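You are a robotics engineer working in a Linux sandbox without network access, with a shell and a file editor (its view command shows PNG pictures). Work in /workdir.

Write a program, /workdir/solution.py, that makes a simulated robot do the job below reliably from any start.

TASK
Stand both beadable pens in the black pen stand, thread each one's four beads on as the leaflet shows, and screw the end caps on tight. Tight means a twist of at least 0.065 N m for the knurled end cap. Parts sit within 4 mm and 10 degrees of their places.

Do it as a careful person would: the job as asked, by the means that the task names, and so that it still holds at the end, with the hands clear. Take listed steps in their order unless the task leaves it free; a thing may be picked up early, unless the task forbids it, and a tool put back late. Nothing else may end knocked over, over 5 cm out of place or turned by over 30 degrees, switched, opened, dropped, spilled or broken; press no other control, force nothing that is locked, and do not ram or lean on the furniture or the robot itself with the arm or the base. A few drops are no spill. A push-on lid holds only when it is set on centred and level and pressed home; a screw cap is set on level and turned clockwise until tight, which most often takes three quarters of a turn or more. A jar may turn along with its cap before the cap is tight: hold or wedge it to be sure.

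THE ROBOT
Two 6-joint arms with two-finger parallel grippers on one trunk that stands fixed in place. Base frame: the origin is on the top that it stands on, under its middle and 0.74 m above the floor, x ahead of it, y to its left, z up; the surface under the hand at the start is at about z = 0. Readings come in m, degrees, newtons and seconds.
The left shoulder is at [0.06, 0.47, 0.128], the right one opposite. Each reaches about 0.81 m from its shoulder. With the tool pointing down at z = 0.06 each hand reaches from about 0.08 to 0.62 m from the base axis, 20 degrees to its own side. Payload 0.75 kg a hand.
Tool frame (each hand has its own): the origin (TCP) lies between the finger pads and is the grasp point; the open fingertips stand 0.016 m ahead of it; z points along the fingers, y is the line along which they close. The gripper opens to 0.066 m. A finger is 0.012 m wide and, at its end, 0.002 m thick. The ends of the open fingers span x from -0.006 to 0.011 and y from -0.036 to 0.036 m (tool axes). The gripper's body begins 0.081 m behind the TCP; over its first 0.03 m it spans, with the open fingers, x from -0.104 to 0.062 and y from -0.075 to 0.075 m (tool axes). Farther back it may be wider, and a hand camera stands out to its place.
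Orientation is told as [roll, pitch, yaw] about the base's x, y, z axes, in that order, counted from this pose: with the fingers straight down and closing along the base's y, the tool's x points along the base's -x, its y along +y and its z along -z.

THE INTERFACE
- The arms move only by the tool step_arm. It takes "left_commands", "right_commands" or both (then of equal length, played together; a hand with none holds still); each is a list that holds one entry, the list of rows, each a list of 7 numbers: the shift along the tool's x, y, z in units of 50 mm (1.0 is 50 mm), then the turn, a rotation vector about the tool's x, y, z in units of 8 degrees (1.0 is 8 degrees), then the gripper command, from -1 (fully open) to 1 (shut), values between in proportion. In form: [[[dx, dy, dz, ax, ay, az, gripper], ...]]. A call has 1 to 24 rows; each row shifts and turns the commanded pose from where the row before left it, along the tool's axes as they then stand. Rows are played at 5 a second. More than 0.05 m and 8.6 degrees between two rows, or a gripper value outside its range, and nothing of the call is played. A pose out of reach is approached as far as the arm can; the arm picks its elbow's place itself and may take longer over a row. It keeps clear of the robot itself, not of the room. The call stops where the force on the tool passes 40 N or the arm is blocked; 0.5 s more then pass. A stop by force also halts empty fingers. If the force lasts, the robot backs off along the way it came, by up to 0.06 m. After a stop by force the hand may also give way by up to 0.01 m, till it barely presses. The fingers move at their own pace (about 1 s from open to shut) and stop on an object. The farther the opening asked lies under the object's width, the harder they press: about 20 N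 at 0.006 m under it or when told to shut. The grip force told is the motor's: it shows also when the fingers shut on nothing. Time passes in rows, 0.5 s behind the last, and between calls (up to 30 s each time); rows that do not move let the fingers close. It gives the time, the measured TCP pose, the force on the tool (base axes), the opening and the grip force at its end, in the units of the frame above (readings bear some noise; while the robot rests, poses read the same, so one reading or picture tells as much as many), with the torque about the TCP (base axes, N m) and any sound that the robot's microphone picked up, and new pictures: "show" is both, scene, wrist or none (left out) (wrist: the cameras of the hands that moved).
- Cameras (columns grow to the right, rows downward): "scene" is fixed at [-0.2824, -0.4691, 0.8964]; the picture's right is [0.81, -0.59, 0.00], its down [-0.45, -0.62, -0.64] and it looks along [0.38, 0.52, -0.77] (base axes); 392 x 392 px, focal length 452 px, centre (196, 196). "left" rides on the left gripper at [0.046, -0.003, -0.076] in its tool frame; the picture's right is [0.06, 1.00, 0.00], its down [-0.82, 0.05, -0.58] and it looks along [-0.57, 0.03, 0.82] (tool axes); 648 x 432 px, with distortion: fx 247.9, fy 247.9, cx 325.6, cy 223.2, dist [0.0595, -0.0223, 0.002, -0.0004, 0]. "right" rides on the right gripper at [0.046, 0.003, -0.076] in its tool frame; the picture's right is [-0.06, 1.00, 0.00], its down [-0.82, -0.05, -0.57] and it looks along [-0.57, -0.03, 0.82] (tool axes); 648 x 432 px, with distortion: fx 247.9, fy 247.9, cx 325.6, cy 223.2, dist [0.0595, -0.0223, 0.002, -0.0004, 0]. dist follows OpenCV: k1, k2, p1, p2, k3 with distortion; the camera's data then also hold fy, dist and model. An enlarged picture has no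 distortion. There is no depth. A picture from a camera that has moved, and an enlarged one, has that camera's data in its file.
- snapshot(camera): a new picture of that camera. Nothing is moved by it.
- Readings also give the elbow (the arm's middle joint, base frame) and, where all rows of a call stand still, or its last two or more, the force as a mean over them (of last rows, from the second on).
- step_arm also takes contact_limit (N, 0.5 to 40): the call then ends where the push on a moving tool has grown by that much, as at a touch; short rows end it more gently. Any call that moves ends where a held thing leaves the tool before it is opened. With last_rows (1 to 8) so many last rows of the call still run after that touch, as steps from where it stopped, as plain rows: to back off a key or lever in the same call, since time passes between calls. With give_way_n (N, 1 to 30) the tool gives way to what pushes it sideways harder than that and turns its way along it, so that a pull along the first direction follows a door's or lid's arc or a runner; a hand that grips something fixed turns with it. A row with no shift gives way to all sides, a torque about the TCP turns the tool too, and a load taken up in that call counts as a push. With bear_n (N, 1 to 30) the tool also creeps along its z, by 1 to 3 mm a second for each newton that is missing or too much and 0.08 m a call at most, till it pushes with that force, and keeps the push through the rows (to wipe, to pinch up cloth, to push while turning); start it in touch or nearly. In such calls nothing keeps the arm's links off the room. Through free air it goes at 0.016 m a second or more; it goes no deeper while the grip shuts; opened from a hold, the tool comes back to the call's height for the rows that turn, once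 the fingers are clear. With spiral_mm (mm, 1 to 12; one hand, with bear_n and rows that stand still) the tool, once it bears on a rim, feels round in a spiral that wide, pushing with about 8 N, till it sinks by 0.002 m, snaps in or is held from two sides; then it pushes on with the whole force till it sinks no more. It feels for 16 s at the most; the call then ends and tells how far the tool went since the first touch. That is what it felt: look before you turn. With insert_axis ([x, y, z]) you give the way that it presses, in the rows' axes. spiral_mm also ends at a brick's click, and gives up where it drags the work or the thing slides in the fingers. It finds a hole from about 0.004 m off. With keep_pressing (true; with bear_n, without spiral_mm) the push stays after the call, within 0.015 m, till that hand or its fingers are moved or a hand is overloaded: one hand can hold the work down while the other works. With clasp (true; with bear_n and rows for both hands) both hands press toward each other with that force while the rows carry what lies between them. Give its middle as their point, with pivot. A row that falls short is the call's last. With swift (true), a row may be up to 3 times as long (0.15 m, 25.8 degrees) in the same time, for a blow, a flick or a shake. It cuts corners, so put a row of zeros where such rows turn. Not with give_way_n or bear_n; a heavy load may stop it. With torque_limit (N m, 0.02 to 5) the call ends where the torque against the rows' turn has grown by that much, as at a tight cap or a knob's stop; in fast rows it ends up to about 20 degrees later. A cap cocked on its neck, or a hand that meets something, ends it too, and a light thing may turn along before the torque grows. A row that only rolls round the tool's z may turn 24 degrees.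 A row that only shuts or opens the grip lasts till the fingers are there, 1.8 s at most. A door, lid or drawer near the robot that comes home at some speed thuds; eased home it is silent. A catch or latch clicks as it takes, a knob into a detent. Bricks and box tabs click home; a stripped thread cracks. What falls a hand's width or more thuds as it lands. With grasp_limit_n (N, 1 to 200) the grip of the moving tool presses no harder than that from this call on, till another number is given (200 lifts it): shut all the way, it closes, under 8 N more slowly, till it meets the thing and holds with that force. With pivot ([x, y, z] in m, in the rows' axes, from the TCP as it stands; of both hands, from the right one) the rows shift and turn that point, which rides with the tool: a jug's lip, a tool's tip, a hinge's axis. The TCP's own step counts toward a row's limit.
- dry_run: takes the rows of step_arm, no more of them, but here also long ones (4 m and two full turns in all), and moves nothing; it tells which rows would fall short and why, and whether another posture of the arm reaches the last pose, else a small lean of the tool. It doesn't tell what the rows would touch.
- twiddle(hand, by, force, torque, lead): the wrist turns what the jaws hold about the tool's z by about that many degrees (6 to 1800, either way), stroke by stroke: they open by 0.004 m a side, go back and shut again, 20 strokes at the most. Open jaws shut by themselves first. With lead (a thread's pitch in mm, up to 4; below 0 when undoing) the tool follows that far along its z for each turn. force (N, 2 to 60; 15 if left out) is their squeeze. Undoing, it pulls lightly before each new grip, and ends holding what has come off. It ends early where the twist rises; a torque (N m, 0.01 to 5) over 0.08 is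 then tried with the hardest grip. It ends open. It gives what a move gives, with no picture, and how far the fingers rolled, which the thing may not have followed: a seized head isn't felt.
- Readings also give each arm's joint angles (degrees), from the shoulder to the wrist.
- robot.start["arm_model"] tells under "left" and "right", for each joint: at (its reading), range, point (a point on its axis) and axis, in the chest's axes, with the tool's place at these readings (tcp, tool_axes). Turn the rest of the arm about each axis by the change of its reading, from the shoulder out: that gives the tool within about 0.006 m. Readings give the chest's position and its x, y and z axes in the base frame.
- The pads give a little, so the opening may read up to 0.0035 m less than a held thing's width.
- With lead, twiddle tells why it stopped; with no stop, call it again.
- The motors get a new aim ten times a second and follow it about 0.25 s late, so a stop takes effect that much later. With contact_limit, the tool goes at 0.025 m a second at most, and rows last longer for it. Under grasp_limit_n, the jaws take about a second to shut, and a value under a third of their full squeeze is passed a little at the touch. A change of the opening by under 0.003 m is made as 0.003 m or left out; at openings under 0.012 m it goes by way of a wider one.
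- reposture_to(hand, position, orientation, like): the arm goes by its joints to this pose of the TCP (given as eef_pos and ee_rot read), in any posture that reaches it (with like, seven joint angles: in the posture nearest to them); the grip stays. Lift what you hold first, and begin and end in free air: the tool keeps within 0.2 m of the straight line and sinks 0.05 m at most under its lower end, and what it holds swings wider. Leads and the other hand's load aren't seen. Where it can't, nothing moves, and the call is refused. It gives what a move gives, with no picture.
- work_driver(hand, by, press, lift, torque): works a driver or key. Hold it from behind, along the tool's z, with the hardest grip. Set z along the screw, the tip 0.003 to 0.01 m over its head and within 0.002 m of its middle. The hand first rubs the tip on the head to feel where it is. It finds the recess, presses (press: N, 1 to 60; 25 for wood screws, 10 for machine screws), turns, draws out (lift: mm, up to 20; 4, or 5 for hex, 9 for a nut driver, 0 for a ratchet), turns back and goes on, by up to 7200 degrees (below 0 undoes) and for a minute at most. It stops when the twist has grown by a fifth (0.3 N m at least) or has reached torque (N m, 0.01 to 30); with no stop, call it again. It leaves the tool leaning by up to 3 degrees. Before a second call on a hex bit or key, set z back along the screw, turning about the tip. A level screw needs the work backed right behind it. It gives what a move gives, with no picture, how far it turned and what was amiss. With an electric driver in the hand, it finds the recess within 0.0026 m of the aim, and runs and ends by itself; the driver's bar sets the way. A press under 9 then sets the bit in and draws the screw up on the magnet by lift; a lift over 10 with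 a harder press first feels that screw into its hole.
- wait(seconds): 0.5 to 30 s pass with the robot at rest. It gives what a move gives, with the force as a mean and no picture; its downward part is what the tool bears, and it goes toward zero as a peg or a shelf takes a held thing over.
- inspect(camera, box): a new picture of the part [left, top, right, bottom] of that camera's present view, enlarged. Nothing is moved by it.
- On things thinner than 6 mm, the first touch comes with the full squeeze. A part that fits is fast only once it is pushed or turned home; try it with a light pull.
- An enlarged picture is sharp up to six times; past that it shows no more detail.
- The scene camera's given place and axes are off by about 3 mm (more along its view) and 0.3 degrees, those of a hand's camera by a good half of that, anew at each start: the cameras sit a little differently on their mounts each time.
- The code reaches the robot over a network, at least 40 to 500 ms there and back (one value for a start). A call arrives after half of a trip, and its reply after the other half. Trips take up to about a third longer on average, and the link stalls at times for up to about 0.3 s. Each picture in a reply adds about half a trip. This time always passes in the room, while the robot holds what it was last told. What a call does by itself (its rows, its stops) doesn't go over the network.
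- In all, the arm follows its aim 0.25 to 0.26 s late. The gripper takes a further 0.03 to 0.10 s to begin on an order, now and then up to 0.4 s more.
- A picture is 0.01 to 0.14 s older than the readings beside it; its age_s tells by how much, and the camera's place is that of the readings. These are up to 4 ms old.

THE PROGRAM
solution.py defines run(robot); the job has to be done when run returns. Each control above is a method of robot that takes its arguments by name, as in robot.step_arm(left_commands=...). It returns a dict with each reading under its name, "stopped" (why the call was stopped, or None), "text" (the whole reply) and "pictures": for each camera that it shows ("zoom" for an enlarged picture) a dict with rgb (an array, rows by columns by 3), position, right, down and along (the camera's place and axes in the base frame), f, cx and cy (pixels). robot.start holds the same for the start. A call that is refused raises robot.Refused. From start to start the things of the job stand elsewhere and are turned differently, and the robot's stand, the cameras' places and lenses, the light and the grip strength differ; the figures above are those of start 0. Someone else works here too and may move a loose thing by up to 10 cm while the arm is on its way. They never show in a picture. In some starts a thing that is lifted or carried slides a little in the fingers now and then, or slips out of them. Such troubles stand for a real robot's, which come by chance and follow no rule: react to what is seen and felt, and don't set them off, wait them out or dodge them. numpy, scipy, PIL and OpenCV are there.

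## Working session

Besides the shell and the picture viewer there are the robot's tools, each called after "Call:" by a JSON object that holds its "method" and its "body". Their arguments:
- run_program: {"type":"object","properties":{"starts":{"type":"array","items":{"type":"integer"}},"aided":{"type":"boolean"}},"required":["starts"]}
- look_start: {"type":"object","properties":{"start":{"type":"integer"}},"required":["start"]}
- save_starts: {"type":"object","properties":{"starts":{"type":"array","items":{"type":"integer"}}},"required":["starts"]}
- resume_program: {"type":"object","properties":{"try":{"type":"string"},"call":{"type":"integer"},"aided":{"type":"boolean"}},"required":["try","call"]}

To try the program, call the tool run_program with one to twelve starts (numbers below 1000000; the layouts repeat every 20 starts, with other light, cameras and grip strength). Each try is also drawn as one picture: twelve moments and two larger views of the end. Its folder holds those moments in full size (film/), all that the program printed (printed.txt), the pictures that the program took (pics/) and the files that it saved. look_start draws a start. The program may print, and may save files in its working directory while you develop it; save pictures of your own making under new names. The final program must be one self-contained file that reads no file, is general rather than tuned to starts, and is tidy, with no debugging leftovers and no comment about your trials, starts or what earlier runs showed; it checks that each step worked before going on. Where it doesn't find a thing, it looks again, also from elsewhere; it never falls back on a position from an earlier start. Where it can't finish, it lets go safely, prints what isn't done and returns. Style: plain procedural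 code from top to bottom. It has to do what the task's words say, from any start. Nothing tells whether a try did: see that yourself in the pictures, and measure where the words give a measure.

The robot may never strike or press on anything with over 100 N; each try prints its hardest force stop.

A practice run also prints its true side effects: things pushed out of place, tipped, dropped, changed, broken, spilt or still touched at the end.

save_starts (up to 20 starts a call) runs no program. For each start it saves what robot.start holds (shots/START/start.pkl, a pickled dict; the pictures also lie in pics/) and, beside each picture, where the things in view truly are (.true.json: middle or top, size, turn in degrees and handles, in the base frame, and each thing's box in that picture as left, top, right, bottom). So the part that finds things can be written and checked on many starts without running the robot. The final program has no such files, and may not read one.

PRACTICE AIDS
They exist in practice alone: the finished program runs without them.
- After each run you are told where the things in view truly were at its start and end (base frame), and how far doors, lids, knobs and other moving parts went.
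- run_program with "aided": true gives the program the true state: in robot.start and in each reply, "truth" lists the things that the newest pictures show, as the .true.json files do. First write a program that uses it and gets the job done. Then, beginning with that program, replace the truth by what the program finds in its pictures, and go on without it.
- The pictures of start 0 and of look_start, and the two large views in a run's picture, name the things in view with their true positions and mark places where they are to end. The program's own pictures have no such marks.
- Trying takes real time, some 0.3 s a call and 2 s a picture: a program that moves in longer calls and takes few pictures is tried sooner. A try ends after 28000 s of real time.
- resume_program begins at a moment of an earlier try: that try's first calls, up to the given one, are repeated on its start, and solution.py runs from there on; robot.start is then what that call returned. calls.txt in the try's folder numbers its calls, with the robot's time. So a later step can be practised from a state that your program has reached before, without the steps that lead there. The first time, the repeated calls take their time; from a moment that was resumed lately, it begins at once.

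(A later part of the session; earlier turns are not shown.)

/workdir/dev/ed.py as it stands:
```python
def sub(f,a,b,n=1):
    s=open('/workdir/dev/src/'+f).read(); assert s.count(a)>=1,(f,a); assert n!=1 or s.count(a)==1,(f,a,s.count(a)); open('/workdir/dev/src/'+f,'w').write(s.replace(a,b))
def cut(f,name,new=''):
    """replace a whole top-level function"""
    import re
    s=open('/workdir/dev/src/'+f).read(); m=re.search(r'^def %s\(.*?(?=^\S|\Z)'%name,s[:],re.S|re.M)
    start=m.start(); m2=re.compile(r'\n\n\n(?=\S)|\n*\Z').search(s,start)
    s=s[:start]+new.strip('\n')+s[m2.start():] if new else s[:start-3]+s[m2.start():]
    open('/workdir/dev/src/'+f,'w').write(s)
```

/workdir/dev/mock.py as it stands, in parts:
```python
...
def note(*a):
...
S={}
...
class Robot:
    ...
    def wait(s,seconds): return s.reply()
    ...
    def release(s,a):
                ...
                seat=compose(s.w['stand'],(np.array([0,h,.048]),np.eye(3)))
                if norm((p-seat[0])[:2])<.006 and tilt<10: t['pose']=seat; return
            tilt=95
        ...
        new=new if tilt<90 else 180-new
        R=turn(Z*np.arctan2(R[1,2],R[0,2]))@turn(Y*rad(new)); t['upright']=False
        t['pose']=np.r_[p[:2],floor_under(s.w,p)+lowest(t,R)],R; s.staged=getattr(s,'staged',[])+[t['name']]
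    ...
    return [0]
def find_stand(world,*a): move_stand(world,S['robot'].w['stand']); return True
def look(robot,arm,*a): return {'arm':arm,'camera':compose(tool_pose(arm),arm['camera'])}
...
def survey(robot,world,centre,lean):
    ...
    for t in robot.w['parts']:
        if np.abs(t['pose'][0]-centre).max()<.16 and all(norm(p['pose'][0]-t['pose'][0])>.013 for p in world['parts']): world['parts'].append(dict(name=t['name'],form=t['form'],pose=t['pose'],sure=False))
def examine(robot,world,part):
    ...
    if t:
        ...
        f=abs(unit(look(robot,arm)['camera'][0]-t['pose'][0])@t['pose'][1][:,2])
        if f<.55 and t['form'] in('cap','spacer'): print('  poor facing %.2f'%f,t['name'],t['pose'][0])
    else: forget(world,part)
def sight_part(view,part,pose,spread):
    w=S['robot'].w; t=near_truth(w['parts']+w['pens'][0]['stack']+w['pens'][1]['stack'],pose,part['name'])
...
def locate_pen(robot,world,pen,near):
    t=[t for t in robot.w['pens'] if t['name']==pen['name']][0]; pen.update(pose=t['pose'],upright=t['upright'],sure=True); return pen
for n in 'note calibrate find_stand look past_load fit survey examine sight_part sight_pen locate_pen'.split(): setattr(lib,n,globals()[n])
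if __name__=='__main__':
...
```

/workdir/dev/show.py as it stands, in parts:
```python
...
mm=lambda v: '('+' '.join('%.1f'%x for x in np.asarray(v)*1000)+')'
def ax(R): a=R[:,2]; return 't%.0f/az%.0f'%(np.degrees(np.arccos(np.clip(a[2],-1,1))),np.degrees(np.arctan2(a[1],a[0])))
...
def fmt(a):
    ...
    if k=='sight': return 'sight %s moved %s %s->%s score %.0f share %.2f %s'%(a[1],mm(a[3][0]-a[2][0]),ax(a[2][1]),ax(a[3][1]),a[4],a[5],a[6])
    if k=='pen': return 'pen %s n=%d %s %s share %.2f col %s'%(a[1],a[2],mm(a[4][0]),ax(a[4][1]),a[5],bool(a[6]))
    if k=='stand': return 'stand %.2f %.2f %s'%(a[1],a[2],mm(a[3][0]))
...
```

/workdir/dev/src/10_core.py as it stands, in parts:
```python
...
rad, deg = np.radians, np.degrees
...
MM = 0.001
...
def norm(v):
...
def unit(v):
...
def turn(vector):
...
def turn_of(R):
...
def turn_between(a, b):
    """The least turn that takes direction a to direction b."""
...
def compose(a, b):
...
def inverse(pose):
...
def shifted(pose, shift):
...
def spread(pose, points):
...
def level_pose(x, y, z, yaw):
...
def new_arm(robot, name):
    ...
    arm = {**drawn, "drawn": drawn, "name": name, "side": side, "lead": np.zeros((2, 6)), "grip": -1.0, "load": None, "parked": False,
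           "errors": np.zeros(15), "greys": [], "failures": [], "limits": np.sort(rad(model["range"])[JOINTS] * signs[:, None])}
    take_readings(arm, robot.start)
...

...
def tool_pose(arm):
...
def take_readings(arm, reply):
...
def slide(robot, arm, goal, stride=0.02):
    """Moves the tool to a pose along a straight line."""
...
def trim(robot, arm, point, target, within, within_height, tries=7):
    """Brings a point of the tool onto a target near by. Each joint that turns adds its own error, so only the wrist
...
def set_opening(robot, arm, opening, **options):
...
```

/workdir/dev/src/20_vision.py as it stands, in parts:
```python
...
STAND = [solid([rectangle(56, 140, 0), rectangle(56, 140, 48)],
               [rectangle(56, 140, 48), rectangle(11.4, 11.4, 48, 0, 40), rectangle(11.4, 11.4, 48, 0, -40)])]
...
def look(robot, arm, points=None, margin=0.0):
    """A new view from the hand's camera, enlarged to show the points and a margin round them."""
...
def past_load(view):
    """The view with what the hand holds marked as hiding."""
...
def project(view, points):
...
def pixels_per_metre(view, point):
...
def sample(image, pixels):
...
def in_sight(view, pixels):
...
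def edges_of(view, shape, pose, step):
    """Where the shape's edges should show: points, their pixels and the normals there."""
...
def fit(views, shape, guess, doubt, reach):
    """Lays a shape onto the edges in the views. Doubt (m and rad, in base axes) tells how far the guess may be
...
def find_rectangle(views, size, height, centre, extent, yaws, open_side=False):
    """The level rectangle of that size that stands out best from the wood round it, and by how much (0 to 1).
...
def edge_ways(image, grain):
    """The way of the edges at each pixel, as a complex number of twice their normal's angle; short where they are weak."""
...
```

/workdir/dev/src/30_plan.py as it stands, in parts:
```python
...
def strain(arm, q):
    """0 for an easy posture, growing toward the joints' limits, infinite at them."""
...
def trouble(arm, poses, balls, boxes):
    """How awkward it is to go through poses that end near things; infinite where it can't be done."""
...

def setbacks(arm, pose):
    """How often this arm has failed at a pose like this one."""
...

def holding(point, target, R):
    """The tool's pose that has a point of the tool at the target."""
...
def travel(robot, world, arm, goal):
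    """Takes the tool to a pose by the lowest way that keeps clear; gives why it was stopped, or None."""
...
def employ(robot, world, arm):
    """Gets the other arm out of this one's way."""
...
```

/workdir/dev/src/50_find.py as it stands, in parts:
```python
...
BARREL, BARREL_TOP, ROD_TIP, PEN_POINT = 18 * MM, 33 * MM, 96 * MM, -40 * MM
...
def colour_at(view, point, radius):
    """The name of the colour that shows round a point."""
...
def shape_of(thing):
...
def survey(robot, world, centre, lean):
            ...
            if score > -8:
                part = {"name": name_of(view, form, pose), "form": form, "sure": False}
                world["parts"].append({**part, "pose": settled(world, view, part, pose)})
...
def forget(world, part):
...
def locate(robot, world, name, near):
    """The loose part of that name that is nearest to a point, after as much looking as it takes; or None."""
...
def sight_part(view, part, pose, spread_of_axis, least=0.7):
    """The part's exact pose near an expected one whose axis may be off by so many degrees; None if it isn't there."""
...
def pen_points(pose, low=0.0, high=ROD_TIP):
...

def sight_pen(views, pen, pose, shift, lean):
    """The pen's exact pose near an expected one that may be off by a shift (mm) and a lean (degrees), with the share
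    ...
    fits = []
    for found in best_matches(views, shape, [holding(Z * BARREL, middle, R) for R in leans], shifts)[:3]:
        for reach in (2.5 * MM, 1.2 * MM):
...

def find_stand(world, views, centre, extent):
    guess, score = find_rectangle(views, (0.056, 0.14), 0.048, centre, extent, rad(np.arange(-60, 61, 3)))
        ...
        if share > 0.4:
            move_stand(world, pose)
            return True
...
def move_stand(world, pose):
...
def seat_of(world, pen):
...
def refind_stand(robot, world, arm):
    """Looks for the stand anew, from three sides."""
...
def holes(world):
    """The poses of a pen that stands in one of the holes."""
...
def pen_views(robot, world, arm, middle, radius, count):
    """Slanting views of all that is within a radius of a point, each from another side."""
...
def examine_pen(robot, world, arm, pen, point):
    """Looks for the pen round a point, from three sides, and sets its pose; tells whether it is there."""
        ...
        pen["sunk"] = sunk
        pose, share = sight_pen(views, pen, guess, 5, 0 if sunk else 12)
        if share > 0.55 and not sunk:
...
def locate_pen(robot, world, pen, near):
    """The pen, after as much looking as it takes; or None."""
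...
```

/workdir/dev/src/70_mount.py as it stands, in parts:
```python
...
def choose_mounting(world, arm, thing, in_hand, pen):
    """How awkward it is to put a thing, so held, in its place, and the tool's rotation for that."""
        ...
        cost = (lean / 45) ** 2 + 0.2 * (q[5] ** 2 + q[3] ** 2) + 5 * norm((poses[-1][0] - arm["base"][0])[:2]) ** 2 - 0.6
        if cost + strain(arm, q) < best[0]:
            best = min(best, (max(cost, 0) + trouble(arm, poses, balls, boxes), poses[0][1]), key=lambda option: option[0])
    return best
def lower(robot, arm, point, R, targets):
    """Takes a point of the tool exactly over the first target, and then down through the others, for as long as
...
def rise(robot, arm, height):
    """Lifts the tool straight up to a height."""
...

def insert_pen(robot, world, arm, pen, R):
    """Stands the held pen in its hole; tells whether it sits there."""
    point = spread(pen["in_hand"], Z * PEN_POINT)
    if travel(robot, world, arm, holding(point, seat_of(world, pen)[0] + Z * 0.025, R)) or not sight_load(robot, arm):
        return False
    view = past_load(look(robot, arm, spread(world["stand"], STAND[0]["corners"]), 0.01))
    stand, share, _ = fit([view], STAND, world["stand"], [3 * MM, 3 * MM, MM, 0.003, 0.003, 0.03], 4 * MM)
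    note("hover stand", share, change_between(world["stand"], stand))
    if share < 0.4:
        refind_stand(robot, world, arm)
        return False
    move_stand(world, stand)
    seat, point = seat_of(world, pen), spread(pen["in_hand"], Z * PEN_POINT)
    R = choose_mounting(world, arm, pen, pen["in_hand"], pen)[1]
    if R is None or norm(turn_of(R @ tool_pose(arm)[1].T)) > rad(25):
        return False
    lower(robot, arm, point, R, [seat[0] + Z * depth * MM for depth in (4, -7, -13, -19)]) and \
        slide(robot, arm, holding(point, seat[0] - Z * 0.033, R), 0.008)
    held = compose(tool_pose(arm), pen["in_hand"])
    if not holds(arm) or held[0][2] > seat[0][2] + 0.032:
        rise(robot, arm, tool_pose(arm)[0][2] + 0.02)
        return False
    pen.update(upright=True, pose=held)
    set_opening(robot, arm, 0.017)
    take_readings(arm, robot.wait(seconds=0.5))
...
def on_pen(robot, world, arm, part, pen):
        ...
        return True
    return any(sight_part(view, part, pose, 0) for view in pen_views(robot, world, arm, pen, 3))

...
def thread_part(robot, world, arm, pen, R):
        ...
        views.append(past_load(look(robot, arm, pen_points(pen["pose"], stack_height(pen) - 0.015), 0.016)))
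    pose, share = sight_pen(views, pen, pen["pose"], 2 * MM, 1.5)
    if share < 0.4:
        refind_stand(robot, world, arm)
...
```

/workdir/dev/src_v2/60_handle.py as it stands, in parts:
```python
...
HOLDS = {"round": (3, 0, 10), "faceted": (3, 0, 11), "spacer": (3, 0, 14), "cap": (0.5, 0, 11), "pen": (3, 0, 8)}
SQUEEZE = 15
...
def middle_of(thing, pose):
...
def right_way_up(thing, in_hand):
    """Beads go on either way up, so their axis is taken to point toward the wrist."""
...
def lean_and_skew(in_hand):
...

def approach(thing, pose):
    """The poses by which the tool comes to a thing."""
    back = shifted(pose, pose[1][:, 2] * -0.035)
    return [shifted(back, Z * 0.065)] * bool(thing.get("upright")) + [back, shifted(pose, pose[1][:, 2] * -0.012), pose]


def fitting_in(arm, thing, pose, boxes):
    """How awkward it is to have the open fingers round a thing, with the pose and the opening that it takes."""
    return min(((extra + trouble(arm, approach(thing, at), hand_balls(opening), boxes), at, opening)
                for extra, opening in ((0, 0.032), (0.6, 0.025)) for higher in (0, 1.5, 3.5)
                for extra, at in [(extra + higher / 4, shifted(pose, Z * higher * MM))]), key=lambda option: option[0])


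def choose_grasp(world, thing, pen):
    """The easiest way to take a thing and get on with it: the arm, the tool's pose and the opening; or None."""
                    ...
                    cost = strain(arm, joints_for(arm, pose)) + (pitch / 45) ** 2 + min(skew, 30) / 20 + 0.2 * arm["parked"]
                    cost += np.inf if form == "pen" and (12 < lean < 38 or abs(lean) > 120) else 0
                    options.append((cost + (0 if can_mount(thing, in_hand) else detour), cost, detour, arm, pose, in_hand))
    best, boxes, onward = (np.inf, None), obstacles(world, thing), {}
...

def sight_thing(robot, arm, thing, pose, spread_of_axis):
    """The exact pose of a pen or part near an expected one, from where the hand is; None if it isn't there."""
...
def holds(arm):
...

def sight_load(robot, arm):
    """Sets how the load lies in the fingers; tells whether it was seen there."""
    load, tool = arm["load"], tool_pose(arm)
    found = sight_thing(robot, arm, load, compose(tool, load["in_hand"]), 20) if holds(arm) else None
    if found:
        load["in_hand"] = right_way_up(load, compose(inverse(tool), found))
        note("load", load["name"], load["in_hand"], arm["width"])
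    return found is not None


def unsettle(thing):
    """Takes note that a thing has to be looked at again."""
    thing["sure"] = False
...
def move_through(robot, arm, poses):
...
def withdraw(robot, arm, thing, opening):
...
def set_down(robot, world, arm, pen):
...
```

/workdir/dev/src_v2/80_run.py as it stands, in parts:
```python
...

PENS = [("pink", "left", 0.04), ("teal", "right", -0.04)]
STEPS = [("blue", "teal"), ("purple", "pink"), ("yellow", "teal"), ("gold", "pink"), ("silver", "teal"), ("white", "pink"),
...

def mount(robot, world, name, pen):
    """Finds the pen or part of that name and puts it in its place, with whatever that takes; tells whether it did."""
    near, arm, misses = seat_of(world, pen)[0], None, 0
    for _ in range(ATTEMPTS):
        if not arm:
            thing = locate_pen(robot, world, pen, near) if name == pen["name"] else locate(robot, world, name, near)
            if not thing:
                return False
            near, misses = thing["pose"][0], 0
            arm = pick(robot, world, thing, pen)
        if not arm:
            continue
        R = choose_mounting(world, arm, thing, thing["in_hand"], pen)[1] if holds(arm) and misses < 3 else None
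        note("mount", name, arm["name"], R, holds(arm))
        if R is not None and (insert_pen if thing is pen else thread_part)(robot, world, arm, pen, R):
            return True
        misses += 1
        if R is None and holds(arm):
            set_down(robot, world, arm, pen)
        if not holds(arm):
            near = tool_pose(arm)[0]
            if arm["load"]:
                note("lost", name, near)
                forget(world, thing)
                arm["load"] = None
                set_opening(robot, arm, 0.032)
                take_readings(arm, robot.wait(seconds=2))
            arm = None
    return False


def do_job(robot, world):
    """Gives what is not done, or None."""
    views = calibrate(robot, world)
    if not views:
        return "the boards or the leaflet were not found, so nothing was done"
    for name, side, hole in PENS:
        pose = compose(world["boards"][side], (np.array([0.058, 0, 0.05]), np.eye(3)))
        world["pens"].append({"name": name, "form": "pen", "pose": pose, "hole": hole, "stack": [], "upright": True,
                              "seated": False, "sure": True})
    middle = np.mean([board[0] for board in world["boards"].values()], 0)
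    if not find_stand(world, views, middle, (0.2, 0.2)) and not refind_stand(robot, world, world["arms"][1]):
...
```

```bash
cd /workdir/dev; python3 - <<'E'
from ed import *
cut('20_vision.py','best_matches','''
def seek(views, shape, guesses, reach, doubt):
    """The best fit of a shape near some guesses, each shifted by up to the reach (mm along x, y and z), with the
    share of its edges that was found."""
    shifts = np.stack(np.meshgrid(*[np.arange(-r, r + 1) * MM for r in reach]), -1).reshape(-1, 3)
    scores = np.zeros((len(guesses), len(shifts))) - 0.3 * norm(shifts) / MM
    for view in views:
        scale = pixels_per_metre(view, guesses[0][0]) * MM
        ways = edge_ways(cv2.GaussianBlur(view["rgb"].astype(np.float32), (0, 0), 0.2 * scale), 36 / scale ** 2)
        ways = (ways * (view["hidden"] == 0)).astype(np.complex64)[..., None].view(np.float32)
        ways = cv2.GaussianBlur(ways, (0, 0), 0.4 * scale)
        for row, guess in zip(scores, guesses):
            points, pixels, normals = edges_of(view, shape, guess, 1.5 * scale)
            moves = project(view, guess[0] + shifts) - project(view, guess[0])
            nearness = norm(guess[0] - view["camera"][0]) / norm(points - view["camera"][0])
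            wanted = ((normals @ [1, 1j]) ** 2 * in_sight(view, pixels))[:, None].view(float)
            row += np.einsum("ijk,jk", sample(ways, pixels + moves[:, None] * nearness[:, None]), wanted)
    fits = []
    for k in np.argsort(-scores.max(1))[:3]:
        rough = fit(views, shape, shifted(guesses[k], shifts[scores[k].argmax()]), doubt, 2.5 * MM)[0]
        fits.append(fit(views, shape, rough, doubt, 1.2 * MM)[:2])
    return max(fits, key=lambda option: option[1])
''')
cut('50_find.py','sight_pen','''
def sight_pen(views, pen, pose, lean):
    """The pen's exact pose near an expected one that may lean wrong by so many degrees, with the share of its edges
    that was found."""
    leans = [turn(rad([a, b, 0])) for a in range(-12, 13, 3) for b in range(-12, 13, 3) if np.hypot(a, b) <= lean]
    guesses = [holding(Z * BARREL, spread(pose, Z * BARREL), pose[1] @ R) for R in leans]
    found = seek(views, shape_of(pen), guesses, (7, 7, 2) if pen["sunk"] else (5, 5, 5), [1.5 * MM] * 3 + [rad(1.5 + lean / 6)] * 3)
    note("pen", pen["name"], len(views), shape_of(pen), *found, pose)
    return found
''')
sub('50_find.py','sight_pen(views, pen, guess, 5, 0 if sunk else 12)','sight_pen(views, pen, guess, 0 if sunk else 12)')
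cut('50_find.py','find_stand','''
def sight_stand(world, views, guess):
    """Sets the stand's pose if it shows near a guess; tells whether it does."""
    guesses = [compose(guess, level_pose(0, 0, 0, rad(yaw))) for yaw in np.arange(-4.5, 5, 1.5)]
    pose, share = seek(views, STAND, guesses, (7, 7, 0), [2 * MM, 2 * MM, MM, 0.003, 0.003, 0.02])
    note("stand", 0, share, pose)
    if share > 0.45:
        world["stand"] = level_pose(*pose[0][:2], 0, turn_of(pose[1])[2])
        for pen in world["pens"]:
            if pen["seated"]:
                pen["pose"] = seat_of(world, pen)
    return share > 0.45


def find_stand(world, views, centre, extent):
    guess, score = find_rectangle(views, (0.056, 0.14), 0.048, centre, extent, rad(np.arange(-60, 61, 3)))
    return score > 0.4 and sight_stand(world, views, guess)
''')
cut('50_find.py','move_stand')

# handle
cut('60_handle.py','approach','''
def approach(thing, pose):
    """The poses by which the tool comes to a thing; to a standing pen it comes from above its rod."""
    back = shifted(pose, pose[1][:, 2] * -0.035)
    stands = thing["form"] == "pen" and thing["pose"] is not None and thing["pose"][1][2, 2] > 0.9
    return [shifted(back, Z * 0.065)] * bool(stands) + [back, shifted(pose, pose[1][:, 2] * -0.012), pose]


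def setbacks(thing, arm, R):
    """How often this arm, turned about like this, has failed with the thing."""
    return sum(name == arm["name"] and norm(turn_of(R @ other.T)) < rad(22) for name, other in thing["failures"])
''')
s=open('src/30_plan.py').read(); a=s.index('def setbacks'); b=s.index('def holding'); open('src/30_plan.py','w').write(s[:a]+s[b:])
sub('10_core.py',''' "failures": [],''','')
sub('50_find.py','"form": form, "sure": False}','"form": form, "sure": False, "failures": []}')
sub('60_handle.py','''                    cost += np.inf if form == "pen" and (12 < lean < 38 or abs(lean) > 120) else 0
''','''                    cost += np.inf if form == "pen" and (12 < lean < 38 or abs(lean) > 120) else setbacks(thing, arm, pose[1])
''')
cut('60_handle.py','sight_thing','''
def sight_thing(robot, arm, thing, pose):
    """The exact pose of a pen or part near an expected one, from where the hand is; None if it isn't there.
    In the fingers less of it shows, and it may have turned."""
    held = thing is arm["load"]
    if thing["form"] != "pen":
        return sight_part(look(robot, arm, pose[0], 0.02), thing, pose, *((20, 0.35) if held else (0, 0.7)))
    view = look(robot, arm, pen_points(pose, PEN_POINT, 0.05 if held else ROD_TIP), 0.016)
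    found, share = sight_pen([view], thing, pose, 12 if held else 0)
    return found if share > 0.5 else None
''')
cut('60_handle.py','sight_load','''
def sight_load(robot, arm):
    """Sets how the load lies in the fingers; tells whether it was seen there. One picture tells little about depth."""
    load, tool = arm["load"], tool_pose(arm)
    found = sight_thing(robot, arm, load, compose(tool, load["in_hand"])) if holds(arm) else None
    if found:
        point, R = compose(inverse(tool), found)
        ray = unit(middle_of(load, (point, R)) - arm["camera"][0])
        load["in_hand"] = right_way_up(load, (point - 0.5 * ray * ((point - load["in_hand"][0]) @ ray), R))
        note("load", load["name"], load["in_hand"], arm["width"])
    return found is not None
''')
cut('60_handle.py','unsettle')
cut('60_handle.py','pick','''
def pick(robot, world, thing, arm, pose, opening):
    """Takes a thing with the tool at a pose, and lifts it; tells whether it did."""
    employ(robot, world, arm)
    set_opening(robot, arm, opening)
    found = not travel(robot, world, arm, approach(thing, pose)[0]) and sight_thing(robot, arm, thing, thing["pose"])
    if not found:
        return False
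    shift = middle_of(thing, found) - middle_of(thing, thing["pose"])
    shift[2] = np.clip(shift[2], -0.5 * MM, 3 * MM)
    *_, near, pose = approach(thing, shifted(pose, shift))
    thing["pose"], hold = found, np.multiply(HOLDS[thing["form"]], MM)
    stopped = move_through(robot, arm, approach(thing, pose)[1:-1])
    if not stopped:
        trim(robot, arm, hold, spread(near, hold), 2 * MM, 3 * MM)
        error = trim(robot, arm, hold, spread(pose, hold), 0.7 * MM if thing["form"] == "cap" else 1.2 * MM, 1.2 * MM)
        stopped = norm(error) > 3.5 * MM
    if not stopped:
        set_opening(robot, arm, 0.0, grasp_limit_n=SQUEEZE)
    note("closed", thing["name"], stopped, arm["width"], compose(inverse(tool_pose(arm)), found))
    if stopped or not 4 * MM < arm["width"] < 21 * MM:
        withdraw(robot, arm, thing, opening)
        return False
    point, R = compose(inverse(tool_pose(arm)), found)
    if lean_and_skew((point, R))[1] < 30 and thing["form"] != "round":
        R = turn_between(R[:, 2], unit(R[:, 2] * [1, 0, 1])) @ R
    point = point - Y * middle_of(thing, (point, R))[1]
    thing.update(in_hand=right_way_up(thing, (point, R)), pose=None, sunk=False)
    arm["load"] = thing
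    slide(robot, arm, shifted(tool_pose(arm), Z * (0.06 if thing["form"] == "pen" else 0.04)))
    sight_load(robot, arm)
    return True
''')
# mount
sub('70_mount.py','''        if cost + strain(arm, q) < best[0]:
            best = min(best, (max(cost, 0) + trouble(arm, poses, balls, boxes), poses[0][1]), key=lambda option: option[0])''','''        cost = max(cost, 0) + 0.5 * setbacks(thing, arm, poses[0][1])
        if cost + strain(arm, q) < best[0]:
            best = min(best, (cost + trouble(arm, poses, balls, boxes), poses[0][1]), key=lambda option: option[0])''')
cut('70_mount.py','insert_pen','''
def insert_pen(robot, world, arm, pen, R):
    """Stands the held pen in its hole; tells whether it sits there."""
    point = spread(pen["in_hand"], Z * PEN_POINT)
    if travel(robot, world, arm, holding(point, seat_of(world, pen)[0] + Z * 0.025, R)) or not sight_load(robot, arm):
        return False
    view = past_load(look(robot, arm, spread(world["stand"], STAND[0]["corners"]), 0.01))
    if not sight_stand(world, [view], world["stand"]):
        refind_stand(robot, world, arm)
        return False
    seat, point = seat_of(world, pen), spread(pen["in_hand"], Z * PEN_POINT)
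    R = min((seat[1] @ turn(Z * k * np.pi / 2) @ pen["in_hand"][1].T for k in range(4)), key=lambda other: norm(turn_of(other @ R.T)))
    if lower(robot, arm, point, R, [seat[0] + Z * depth * MM for depth in (4, -7, -13, -19)]):
        slide(robot, arm, holding(point, seat[0] - Z * 0.033, R), 0.008)
    held = compose(tool_pose(arm), pen["in_hand"])
    if not holds(arm) or held[0][2] > seat[0][2] + 0.032:
        rise(robot, arm, tool_pose(arm)[0][2] + 0.02)
        return False
    pen["pose"] = held
    set_opening(robot, arm, 0.017)
    take_readings(arm, robot.wait(seconds=0.5))
    withdraw(robot, arm, pen, 0.032)
    return examine_pen(robot, world, arm, pen, seat[0]) and pen["seated"]
''')
sub('70_mount.py','for view in pen_views(robot, world, arm, pen, 3))','for view in pen_views(robot, world, arm, pose[0], 0.05, 3))')
sub('70_mount.py','''    pose, share = sight_pen(views, pen, pen["pose"], 2 * MM, 1.5)
    if share < 0.4:''','''    pose, share = sight_pen(views, pen, pen["pose"], 0)
    if share < 0.33:''')
cut('80_run.py','mount','''
def mount(robot, world, name, pen):
    """Finds the pen or part of that name and puts it in its place, with whatever that takes; tells whether it did."""
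    near = seat_of(world, pen)[0]
    for _ in range(ATTEMPTS):
        thing = locate_pen(robot, world, pen, near) if name == pen["name"] else locate(robot, world, name, near)
        if not thing or thing.get("seated"):
            return bool(thing)
        near, thing["sure"] = thing["pose"][0], False
        choice = choose_grasp(world, thing, pen)
        if not choice:
            continue
        arm, pose, opening = choice
        if not pick(robot, world, thing, arm, pose, opening):
            thing["failures"].append((arm["name"], pose[1]))
            continue
        for _ in range(4):
            R = choose_mounting(world, arm, thing, thing["in_hand"], pen)[1] if holds(arm) else None
            note("mount", name, arm["name"], R, holds(arm))
            if R is None:
                break
            if (insert_pen if thing is pen else thread_part)(robot, world, arm, pen, R):
                return True
            thing["failures"].append((arm["name"], R))
        if holds(arm) and not set_down(robot, world, arm, pen) and holds(arm):
            return False
        near = tool_pose(arm)[0] if thing["pose"] is None else thing["pose"][0]
        if arm["load"]:
            note("lost", name, near)
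            forget(world, thing)
            arm["load"] = None
            set_opening(robot, arm, 0.032)
            take_readings(arm, robot.wait(seconds=2))
    return False


def note_pens(world, views):
    """Notes a pen in each board's block; the one that shows the more pink is the pink one."""
    def pinkness(hole):
        barrel = spread(hole, Z * BARREL)
        colours = [colour_at(view, barrel, 3 * MM) for view in views if in_sight(view, project(view, barrel))]
        return colours.count("pink") - colours.count("teal")

    for (name, hole), pose in zip(PENS, sorted(holes(world), key=pinkness, reverse=True)):
        world["pens"].append({"name": name, "form": "pen", "pose": pose, "hole": hole, "stack": [], "sunk": True,
                              "seated": False, "sure": True, "failures": []})
''')
sub('80_run.py','''    for name, side, hole in PENS:
        pose = compose(world["boards"][side], (np.array([0.058, 0, 0.05]), np.eye(3)))
        world["pens"].append({"name": name, "form": "pen", "pose": pose, "hole": hole, "stack": [], "upright": True,
                              "seated": False, "sure": True})
''','''    note_pens(world, views)
''')
sub('80_run.py','PENS = [("pink", "left", 0.04), ("teal", "right", -0.04)]','PENS = [("pink", 0.04), ("teal", -0.04)]')
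s=open('show.py').read()
s=s.replace("""share %.2f col %s'%(a[1],a[2],mm(a[4][0]),ax(a[4][1]),a[5],bool(a[6]))""","""share %.2f moved %s'%(a[1],a[2],mm(a[4][0]),ax(a[4][1]),a[5],mm(a[4][0]-a[6][0]) if isinstance(a[6],tuple) else '')
    if k=='found pen': return 'found pen %s guess %s %s -> %s %s roll %.0f share %.2f sunk %s'%(a[1],mm(a[2][0]),ax(a[2][1]),mm(a[3][0]),ax(a[3][1]),np.degrees(np.arctan2(a[3][1][1,0],a[3][1][0,0]))%90,a[4],a[5])""")
open('show.py','w').write(s)
s=open('mock.py').read()
s=s.replace("upright=True,","sunk=True,").replace("t['upright']=False","t['sunk']=False").replace("t['pose']=seat; return","t['pose']=seat; t['sunk']=True; return")
s=s.replace("def find_stand(world,*a): move_stand(world,S['robot'].w['stand']); return True","def find_stand(world,*a): world['stand']=S['robot'].w['stand']; return True\nsight_stand=find_stand\ndef colour_at(view,p,r): return 'pink' if p[1]>0 else 'teal'\nin_sight=project=lambda *a: True")
s=s.replace("pose=t['pose'],sure=False))","pose=t['pose'],sure=False,failures=[]))").replace("def sight_part(view,part,pose,spread)","def sight_part(view,part,pose,*a)")
s=s.replace("pen.update(pose=t['pose'],upright=t['upright'],sure=True); return pen","pen.update(pose=t['pose'],sunk=t['sunk'],sure=True,seated=norm(t['pose'][0]-seat_of(world,pen)[0])<.01); return pen\ndef examine_pen(robot,world,arm,pen,point):\n    pen['pose']=min(holes(world),key=lambda h:norm(h[0]-point)); n=len(pen_views(robot,world,arm,spread(pen['pose'],Z*.035),.1,3))\n    if n<3: print('  only',n,'pen views')\n    return locate_pen(robot,world,pen,point)")
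s=s.replace("sight_pen locate_pen'","sight_pen locate_pen examine_pen sight_stand colour_at in_sight project'").replace("if f<.55","if f<.45")
open('mock.py','w').write(s)
E
sh build.sh; export OPENBLAS_NUM_THREADS=1; (python3 mock.py 0 20 > ../tmp/m1.txt 2>&1 &  python3 mock.py 20 40 > ../tmp/m2.txt 2>&1; wait); cat ../tmp/m1.txt ../tmp/m2.txt | cut -c1-170
```

```text
unused [] lines 1733
seed 0 [0.3  0.14 0.  ] Both pens are beaded and their caps are tight.
   t 455 calls 331 cpu 12 picks 14 staged ['green', 'cap'] worst -2.1    trim (1.0 -0.7 2.3) F0.0
seed 1 [0.2  0.14 0.  ] Both pens are beaded and their caps are tight.
   t 489 calls 347 cpu 15 picks 14 staged ['cap', 'cap'] worst -0.2    trim (0.1 0.4 0.1) F0.0
seed 2 [0.3  0.09 0.  ] Both pens are beaded and their caps are tight.
   t 454 calls 315 cpu 11 picks 13 staged ['cap'] worst -0.7 closed gold False w14.0 (2.7 -0.9 15.0) lean31 ske
seed 3 [0.3  0.09 0.  ] Both pens are beaded and their caps are tight.
   t 521 calls 369 cpu 13 picks 16 staged ['blue', 'cap', 'cap', 'cap'] worst -1.2    trim (-1.6 1.6 -10.4) F0.0
seed 4 [0.25 0.18 0.  ] Both pens are beaded and their caps are tight.
   t 449 calls 321 cpu 12 picks 13 staged ['cap'] worst -1.1    trim (-0.4 -0.5 -10.3) F0.0
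seed 5 [0.25 0.18 0.  ] Not done: the job stopped at the step 'cap' for the teal pen.
   t 521 calls 399 cpu 13 picks 20 staged ['cap', 'cap', 'cap', 'cap', 'cap', 'cap', 'cap', 'cap', 'cap', 'cap'] worst -0.3    trim (0.5 -0.5 -12.3) F0.0
seed 6 [0.2  0.14 0.  ] Both pens are beaded and their caps are tight.
   t 526 calls 378 cpu 15 picks 16 staged ['purple', 'cap', 'cap', 'cap'] worst -0.8    trim (0.5 -0.6 1.0) F0.0
seed 7 [0.3  0.14 0.  ] Both pens are beaded and their caps are tight.
   t 487 calls 350 cpu 14 picks 15 staged ['purple', 'cap', 'cap'] worst -0.8    trim (-0.0 -0.2 1.0) F0.0
seed 8 [0.25 0.09 0.  ] Both pens are beaded and their caps are tight.
   t 468 calls 317 cpu 13 picks 13 staged ['yellow'] worst -0.3    trim (0.4 -0.2 2.1) F0.0
seed 9 [0.2  0.18 0.  ] Both pens are beaded and their caps are tight.
   t 524 calls 360 cpu 17 picks 15 staged ['blue', 'gold', 'cap'] worst -0.8 closed white False w14.0 (3.2 0.4 9.8) lean-132 sk
seed 10 [0.25 0.18 0.  ] Both pens are beaded and their caps are tight.
   t 492 calls 348 cpu 18 picks 15 staged ['purple', 'cap', 'cap'] worst -1.0    trim (-0.2 0.2 -0.9) F0.0
seed 11 [0.1  0.09 0.  ] Not done: the job stopped at the step 'yellow' for the teal pen.
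   t 199 calls 134 cpu 32 picks 14 staged [] worst -0.6    trim (0.2 -0.1 -0.8) F0.0
seed 12 [0.25 0.09 0.  ] Both pens are beaded and their caps are tight.
   t 539 calls 371 cpu 17 picks 16 staged ['white', 'cap', 'cap', 'cap'] worst -2.3    trim (-6.2 5.0 -7.5) F0.0
seed 13 [0.3  0.18 0.  ] Both pens are beaded and their caps are tight.
   t 556 calls 380 cpu 17 picks 17 staged ['blue', 'purple', 'cap', 'cap', 'cap'] worst -2.1    trim (1.3 3.5 -12.4) F0.0
seed 14 [0.1  0.18 0.  ] Both pens are beaded and their caps are tight.
   t 486 calls 334 cpu 14 picks 14 staged ['gold', 'cap'] worst -0.0    trim (0.4 -0.6 -14.9) F0.0
seed 15 [0.3  0.18 0.  ] Both pens are beaded and their caps are tight.
   t 435 calls 309 cpu 13 picks 13 staged ['cap'] worst -3.2    trim (-4.7 -2.2 -11.1) F0.0
seed 16 [0.2  0.14 0.  ] Both pens are beaded and their caps are tight.
   t 486 calls 347 cpu 14 picks 15 staged ['yellow', 'cap', 'cap'] worst 0.2    trim (-1.0 5.8 -11.9) F0.0
seed 17 [0.25 0.18 0.  ] Both pens are beaded and their caps are tight.
   t 545 calls 380 cpu 21 picks 17 staged ['blue', 'gold', 'cap', 'cap', 'cap'] worst -0.5    trim (1.3 0.4 -0.9) F0.0
seed 18 [0.3  0.14 0.  ] Both pens are beaded and their caps are tight.
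   t 510 calls 356 cpu 14 picks 15 staged ['blue', 'silver', 'cap'] worst -1.1    trim (-0.5 0.0 0.8) F0.0
seed 19 [0.2  0.14 0.  ] Both pens are beaded and their caps are tight.
   t 510 calls 369 cpu 16 picks 16 staged ['green', 'red', 'cap', 'cap'] worst -3.0    trim (-3.1 -0.4 -10.8) F0.0
seed 20 [0.3  0.09 0.  ] Both pens are beaded and their caps are tight.
   t 491 calls 345 cpu 13 picks 15 staged ['yellow', 'white', 'cap'] worst -0.4    trim (4.3 -1.3 -12.6) F0.0
seed 21 [0.15 0.18 0.  ] Both pens are beaded and their caps are tight.
   t 418 calls 296 cpu 12 picks 12 staged [] worst 0.2    trim (-0.2 -0.6 0.7) F0.0
seed 22 [0.25 0.14 0.  ] Both pens are beaded and their caps are tight.
   t 527 calls 372 cpu 16 picks 16 staged ['purple', 'silver', 'red', 'cap'] worst -0.3    trim (-0.2 -0.3 0.2) F0.0
seed 23 [0.1  0.18 0.  ] Both pens are beaded and their caps are tight.
   t 543 calls 383 cpu 19 picks 16 staged ['silver', 'cap', 'cap', 'cap'] worst -1.4    trim (-0.6 0.2 0.1) F0.0
seed 24 [0.15 0.09 0.  ] Both pens are beaded and their caps are tight.
   t 506 calls 355 cpu 13 picks 14 staged ['cap', 'cap'] worst -0.8    trim (-7.1 -1.9 -12.9) F0.0
seed 25 [0.2  0.09 0.  ] Both pens are beaded and their caps are tight.
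   t 536 calls 375 cpu 16 picks 16 staged ['cap', 'cap', 'cap', 'cap'] worst -1.9    trim (-0.0 -0.8 -8.3) F0.0
seed 26 [0.3  0.14 0.  ] Both pens are beaded and their caps are tight.
   t 469 calls 352 cpu 11 picks 15 staged ['green', 'cap', 'cap'] worst -0.8    trim (-1.2 1.0 -12.1) F0.0
seed 27 [0.1  0.18 0.  ] Both pens are beaded and their caps are tight.
   t 465 calls 325 cpu 13 picks 13 staged ['gold'] worst -0.3    trim (-6.5 0.8 -11.2) F0.0
seed 28 [0.25 0.18 0.  ] Not done: the job stopped at the step 'cap' for the pink pen.
   t 642 calls 491 cpu 21 picks 24 staged ['white', 'cap', 'cap', 'cap', 'cap', 'cap', 'cap', 'cap', 'cap', 'cap', 'cap', 'cap', 'cap'] worst -1.5    trim (-0.1 -0.4 -10.
seed 29 [0.3  0.09 0.  ] Both pens are beaded and their caps are tight.
   t 427 calls 312 cpu 10 picks 13 staged ['cap'] worst -1.4    trim (1.2 -0.3 1.8) F0.0
seed 30 [0.1  0.09 0.  ] Not done: the job stopped at the step 'silver' for the teal pen.
   t 309 calls 203 cpu 23 picks 17 staged ['gold'] worst -2.3    trim (-0.5 0.9 -4.3) F0.0
seed 31 [0.2  0.18 0.  ] Both pens are beaded and their caps are tight.
   t 466 calls 338 cpu 13 picks 14 staged ['cap', 'cap'] worst -0.2    trim (-0.1 -1.2 0.4) F0.0
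seed 32 [0.3  0.09 0.  ] Both pens are beaded and their caps are tight.
   t 477 calls 335 cpu 12 picks 14 staged ['yellow', 'cap'] worst -2.9    trim (-3.8 6.8 -9.6) F0.0
seed 33 [0.3  0.14 0.  ] Both pens are beaded and their caps are tight.
   t 513 calls 372 cpu 14 picks 15 staged ['purple', 'cap', 'cap'] worst -1.5    trim (2.2 0.5 -11.8) F0.0
seed 34 [0.1  0.09 0.  ] Both pens are beaded and their caps are tight.
   t 427 calls 298 cpu 14 picks 12 staged [] worst -0.2    trim (0.1 -0.3 0.2) F0.0
seed 35 [0.1  0.14 0.  ] Both pens are beaded and their caps are tight.
   t 589 calls 406 cpu 27 picks 17 staged ['blue', 'yellow', 'red', 'cap', 'cap'] worst -0.4    trim (-0.2 -0.1 1.2) F0.0
seed 36 [0.15 0.09 0.  ] Not done: the job stopped at the step 'gold' for the pink pen.
   t 235 calls 164 cpu 48 picks 15 staged [] worst -1.9    trim (0.3 1.6 3.6) F0.0
seed 37 [0.1  0.18 0.  ] Both pens are beaded and their caps are tight.
   t 494 calls 341 cpu 16 picks 14 staged ['cap', 'cap'] worst -2.0    trim (1.1 -6.0 -10.7) F0.0
seed 38 [0.15 0.14 0.  ] Both pens are beaded and their caps are tight.
   t 445 calls 313 cpu 13 picks 13 staged ['cap'] worst -10.9 closed white False w14.0 (2.9 -0.4 10.1) lean-8 sk
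seed 39 [0.3  0.14 0.  ] Both pens are beaded and their caps are tight.
   t 495 calls 350 cpu 15 picks 15 staged ['cap', 'cap', 'cap'] worst -4.5 closed cap False w14.0 (0.6 -0.5 11.8) lean-161 sk
```

```bash
cd /workdir/dev; export OPENBLAS_NUM_THREADS=1; python3 mock.py 5 6 v | grep -A40 "step cap teal" | grep -v "closed\|load" | cut -c1-150; python3 mock.py 28 29 v | grep -A30 "step cap pink" | grep -v "closed\|load"| cut -c1-150; for s in 11 30 36; do python3 mock.py $s $((s+1)) v | tail -6 | head -3| cut -c1-150; done; ls ../shots/0 ../shots/0/pics; python3 -c "
import json;d=json.load(open('/workdir/shots/0/pics/000_scene.true.json'));print(json.dumps(d)[:1500])"
```

```text
   step cap teal
   examined cap (288.8 -222.2 13.0) t90/az153 hole 0.00
   grasp cap cost 8.50 right (289.1 -221.7 24.0) yaw63 p-0 open 32
   mount cap right None holds True
   set down cap cost 3.71 (379.7 -159.7 18.1) yaw-45 p-0
   examined cap (381.1 -159.1 7.0) t90/az45 hole 0.00
   grasp cap cost 6.25 right (381.4 -158.7 18.0) yaw45 p-0 open 32
   mount cap right None holds True
   set down cap cost 3.58 (380.0 -160.0 19.3) yaw45 p-0
   examined cap (380.3 -159.0 7.0) t90/az46 hole 0.00
   grasp cap cost 6.25 right (380.7 -158.6 18.0) yaw46 p-0 open 32
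   mount cap right None holds True
   set down cap cost 3.61 (380.6 -159.4 18.0) yaw45 p-0
   examined cap (379.4 -160.5 7.0) t90/az45 hole 0.00
   grasp cap cost 6.25 right (379.7 -160.1 18.0) yaw45 p-0 open 32
   mount cap right None holds True
   set down cap cost 3.58 (380.7 -159.3 19.5) yaw45 p-0
   examined cap (378.9 -161.1 7.0) t90/az45 hole 0.00
   grasp cap cost 6.25 right (379.2 -160.8 18.0) yaw45 p-0 open 32
   mount cap right None holds True
   set down cap cost 3.58 (380.5 -159.5 17.9) yaw45 p-0
   examined cap (379.8 -159.8 7.0) t90/az46 hole 0.00
   grasp cap cost 6.25 right (380.2 -159.4 18.0) yaw46 p-0 open 32
   mount cap right None holds True
   set down cap cost 3.60 (380.1 -159.9 18.5) yaw45 p-0
   examined cap (378.9 -161.1 7.0) t90/az45 hole 0.00
   grasp cap cost 6.25 right (379.2 -160.8 18.0) yaw45 p-0 open 32
   step cap pink
   examined cap (249.6 139.6 13.0) t180/az25 hole 0.00
   grasp cap cost 8.04 left (242.3 138.3 21.1) yaw-170 p40 open 32
   mount cap left None holds True
   set down cap cost 5.56 (179.9 60.5 20.6) yaw-75 p-10
   examined cap (180.3 60.8 7.0) t90/az-75 hole 0.00
   grasp cap cost 6.25 left (180.4 60.3 18.0) yaw-75 p-0 open 32
   mount cap left None holds True
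   set down cap cost 3.60 (179.8 60.7 18.3) yaw-75 p-0
   examined cap (180.1 60.5 7.0) t90/az-76 hole 0.00
   grasp cap cost 6.25 left (180.3 60.0 18.0) yaw-76 p-0 open 32
   mount cap left None holds True
   set down cap cost 3.61 (180.2 59.4 18.6) yaw-75 p-0
   examined cap (180.0 61.0 7.0) t90/az-75 hole 0.00
   grasp cap cost 6.25 left (180.2 60.6 18.0) yaw-75 p-0 open 32
   mount cap left None holds True
   set down cap cost 3.62 (180.0 59.9 18.8) yaw-75 p-0
   examined cap (180.1 59.8 7.0) t90/az-75 hole 0.00
   grasp cap cost 6.25 left (180.2 59.3 18.0) yaw-75 p-0 open 32
   mount cap left None holds True
   set down cap cost 3.61 (180.1 59.6 19.0) yaw-75 p-0
   examined yellow (30.6 173.3 7.0) t0/az0 hole 0.00
   grasp yellow cost inf NONE
   examined yellow (30.6 173.3 7.0) t0/az0 hole 0.00
   examined silver (124.4 -289.4 12.7) t30/az61 hole 0.00
   grasp silver cost inf NONE
   examined silver (124.4 -289.4 12.7) t30/az61 hole 0.00
   examined gold (71.3 -6.2 4.0) t0/az0 hole 0.00
   grasp gold cost inf NONE
   examined gold (71.3 -6.2 4.0) t0/az0 hole 0.00
../shots/0:
pics
start.pkl

../shots/0/pics:
000_left.json
000_left.png
000_left.true.json
000_right.json
000_right.png
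000_right.true.json
000_scene.json
000_scene.png
000_scene.true.json
{"time_s": 0.0, "things": [{"name": "black pen stand", "centre": [0.121, 0.001, 0.024], "size": [0.14, 0.056, 0.048], "yaw": -95.0, "tilt": 0, "foot_top_z": [0.0, 0.048], "box": [190, 203, 243, 266]}, {"name": "pink beadable pen", "centre": [0.158, 0.185, 0.078], "size": [0.019, 0.019, 0.136], "yaw": -90.0, "tilt": 0, "foot_top_z": [0.01, 0.146], "box": [179, 146, 186, 176]}, {"name": "purple round bead", "centre": [0.113, -0.216, 0.014], "size": [0.018, 0.018, 0.016], "yaw": -174.0, "tilt": 0, "foot_top_z": [0.006, 0.022], "box": [270, 302, 279, 311]}, {"name": "white faceted bead", "centre": [0.182, -0.121, 0.013], "size": [0.018, 0.018, 0.014], "yaw": -64.0, "tilt": 0, "foot_top_z": [0.006, 0.02], "box": [265, 255, 273, 263]}, {"name": "red round bead", "centre": [0.123, 0.206, 0.014], "size": [0.018, 0.018, 0.016], "yaw": 73.0, "tilt": 0, "foot_top_z": [0.006, 0.022], "box": [164, 180, 171, 187]}, {"name": "teal beadable pen", "centre": [0.158, -0.195, 0.078], "size": [0.019, 0.019, 0.136], "yaw": -90.0, "tilt": 0, "foot_top_z": [0.01, 0.146], "box": [282, 254, 295, 284]}, {"name": "blue round bead", "centre": [0.168, 0.274, 0.008], "size": [0.018, 0.018, 0.016], "yaw": -170.0, "tilt": 0, "foot_top_z": [0.0, 0.016], "box": [164, 160, 170, 166]}, {"name": "yellow faceted bead", "centre": [0.076, 0.253, 0.013], "size": [0.018, 0.018, 0.014], "yaw": 33.0, "tilt": 0, "foot_top_z": [0.006, 0.02], "box": [139, 178, 146, 184]}, {"name": "silver spacer bead", "centre": [0.121, -0
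```

```bash
cd /workdir/dev; python3 - <<'E'
import json,glob,numpy as np
for s in range(20):
    T={}
    for f in glob.glob('/workdir/shots/%d/pics/*.true.json'%s):
        for t in json.load(open(f))['things']: T[(t['name'],round(t['centre'][1],2))]=t
    T=list(T.values()); pens={t['name'][:4]:np.array(t['centre']) for t in T if 'beadable' in t['name']}
    st=[t for t in T if 'stand' in t['name']]
    o=[]
    for t in T:
        if 'bead' in t['name'] and 'pen' not in t['name'] or 'cap' in t['name']:
            c=np.array(t['centre']); 
            b=(pens.get('pink',pens.get('teal',c)+[0,.38,0])-[.058,0,0]); b=b if c[1]>b[1]-.19 else b-[0,.38,0]
            o.append('%s(%d,%d)%s'%(t['name'][:3],*((c-b)[:2]*1000),' T%d'%t['tilt'] if t['tilt']>3 else ''))
    print(s,b[0].round(2),st and st[0]['centre'][:2],' '.join(o))
E
```

```text
0 0.1 [0.121, 0.001] pur(12,-20) whi(81,74) red(22,20) blu(68,89) yel(-24,68) sil(20,-63) gre(-100,36) knu(-86,-65) bea(0,0) bea(0,0)
1 0.2 [0.248, -0.017] pur(-44,-102) T132 gol(-99,17) red(30,51) blu(-15,69) yel(-59,76) sil(98,72) gre(64,-62) knu(-41,-13) bea(0,0) bea(0,0)
2 0.2 [0.218, -0.021] pur(-60,52) gol(-17,88) whi(43,70) red(56,49) blu(52,-89) yel(123,-1) T180 sil(49,-57) gre(-18,-9) knu(25,-10) knu(-5,-69) bea(0,0) bea(0,0)
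3 0.15 [0.157, -0.042] pur(0,22) whi(-8,-72) blu(-46,-33) yel(77,-57) sil(84,67) gre(-114,53) T90 knu(25,-54) knu(-12,-18) bea(0,0)
4 0.25 [0.265, -0.04] pur(26,28) gol(93,86) whi(48,-60) red(41,-69) blu(-6,-42) yel(-87,24) sil(61,46) gre(5,-40) knu(92,-92) T88 knu(-106,23) T90 bea(0,0) bea(0,0)
5 0.2 [0.227, -0.051] pur(3,-46) gol(80,-78) whi(-55,-28) red(45,59) blu(-28,42) yel(-9,110) T180 sil(-48,45) gre(51,-68) knu(100,-22) T90 knu(-109,-25) T90 bea(0,0)
6 0.2 [0.221, -0.011] pur(-84,-49) gol(36,37) whi(-70,42) red(3,17) blu(-35,7) yel(-11,89) gre(72,46) knu(31,-91) T90 knu(-99,-18) bea(0,0) bea(0,0)
7 0.15 [0.157, 0.002] pur(-66,-124) T71 whi(20,72) red(-67,65) blu(117,12) T180 yel(-77,-14) sil(84,57) gre(48,-99) T48 knu(100,-86) knu(-51,5) bea(0,0) bea(0,0)
8 0.2 [0.222, -0.006] pur(56,108) T90 gol(77,78) whi(18,-88) red(-83,40) blu(15,94) T109 yel(26,-33) sil(73,-73) gre(-10,-26) knu(47,-88) knu(-56,-21) bea(0,0) bea(0,0)
9 0.15 [0.177, 0.004] red(-19,75) bea(0,0) bea(0,0)
10 0.2 [0.246, -0.069] pur(102,-34) whi(-73,26) red(34,-41) blu(-27,-90) yel(-7,-32) sil(-62,-32) gre(20,57) knu(88,-13) knu(-78,-92) T90 bea(0,0)
11 0.2 [0.214, -0.047] pur(-6,36) gol(88,-27) whi(-22,-2) red(-48,50) blu(-99,-15) yel(31,-37) sil(96,-27) gre(-50,37) knu(-7,39) knu(-60,-51) bea(0,0)
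12 0.2 [0.215, -0.001] pur(-26,52) gol(37,-84) T41 whi(84,-92) T51 red(10,36) blu(82,-66) yel(47,-40) sil(81,43) gre(-32,3) knu(97,7) bea(0,0) bea(0,0)
13 0.2 [0.228, -0.003] gol(56,-90) red(105,49) T109 yel(22,108) T180 sil(98,-52) knu(-3,-42) bea(0,0) bea(0,0)
14 0.2 [0.256, -0.022] pur(82,47) gol(-89,86) T37 whi(-108,21) T51 red(-5,103) T90 blu(20,33) yel(99,89) sil(51,-75) gre(14,-23) knu(67,-41) knu(-60,-51) bea(0,0)
15 0.3 [0.3, 0.01] pur(43,-47) gol(95,-53) T50 whi(-11,44) red(27,-53) blu(9,-16) yel(-104,81) sil(-96,-45) T38 gre(79,68) knu(-41,-45) knu(-105,30) T90 bea(0,0) bea(0,0)
16 0.2 [0.228, -0.112] pur(69,-63) gol(43,-38) whi(-119,-41) T180 red(49,-98) T132 blu(35,60) yel(89,91) T90 sil(40,33) gre(21,-2) knu(6,-69) knu(-42,1) bea(0,0)
17 0.2 [0.232, 0.002] pur(49,-48) gol(18,-79) whi(-23,-65) red(130,-67) T90 blu(-25,18) yel(82,89) sil(-1,-27) gre(52,50) knu(-108,-55) T90 bea(0,0) bea(0,0)
18 0.1 [0.128, -0.018] red(69,-122) T109 blu(-16,92) T71 yel(-63,42) bea(0,0)
19 0.2 [0.198, 0.012] pur(-89,-68) gol(184,65) whi(25,-107) T180 red(-23,32) blu(-26,89) yel(98,-55) T51 sil(52,50) gre(-22,30) knu(55,-38) knu(-34,-65) bea(0,0) bea(0,0)
```

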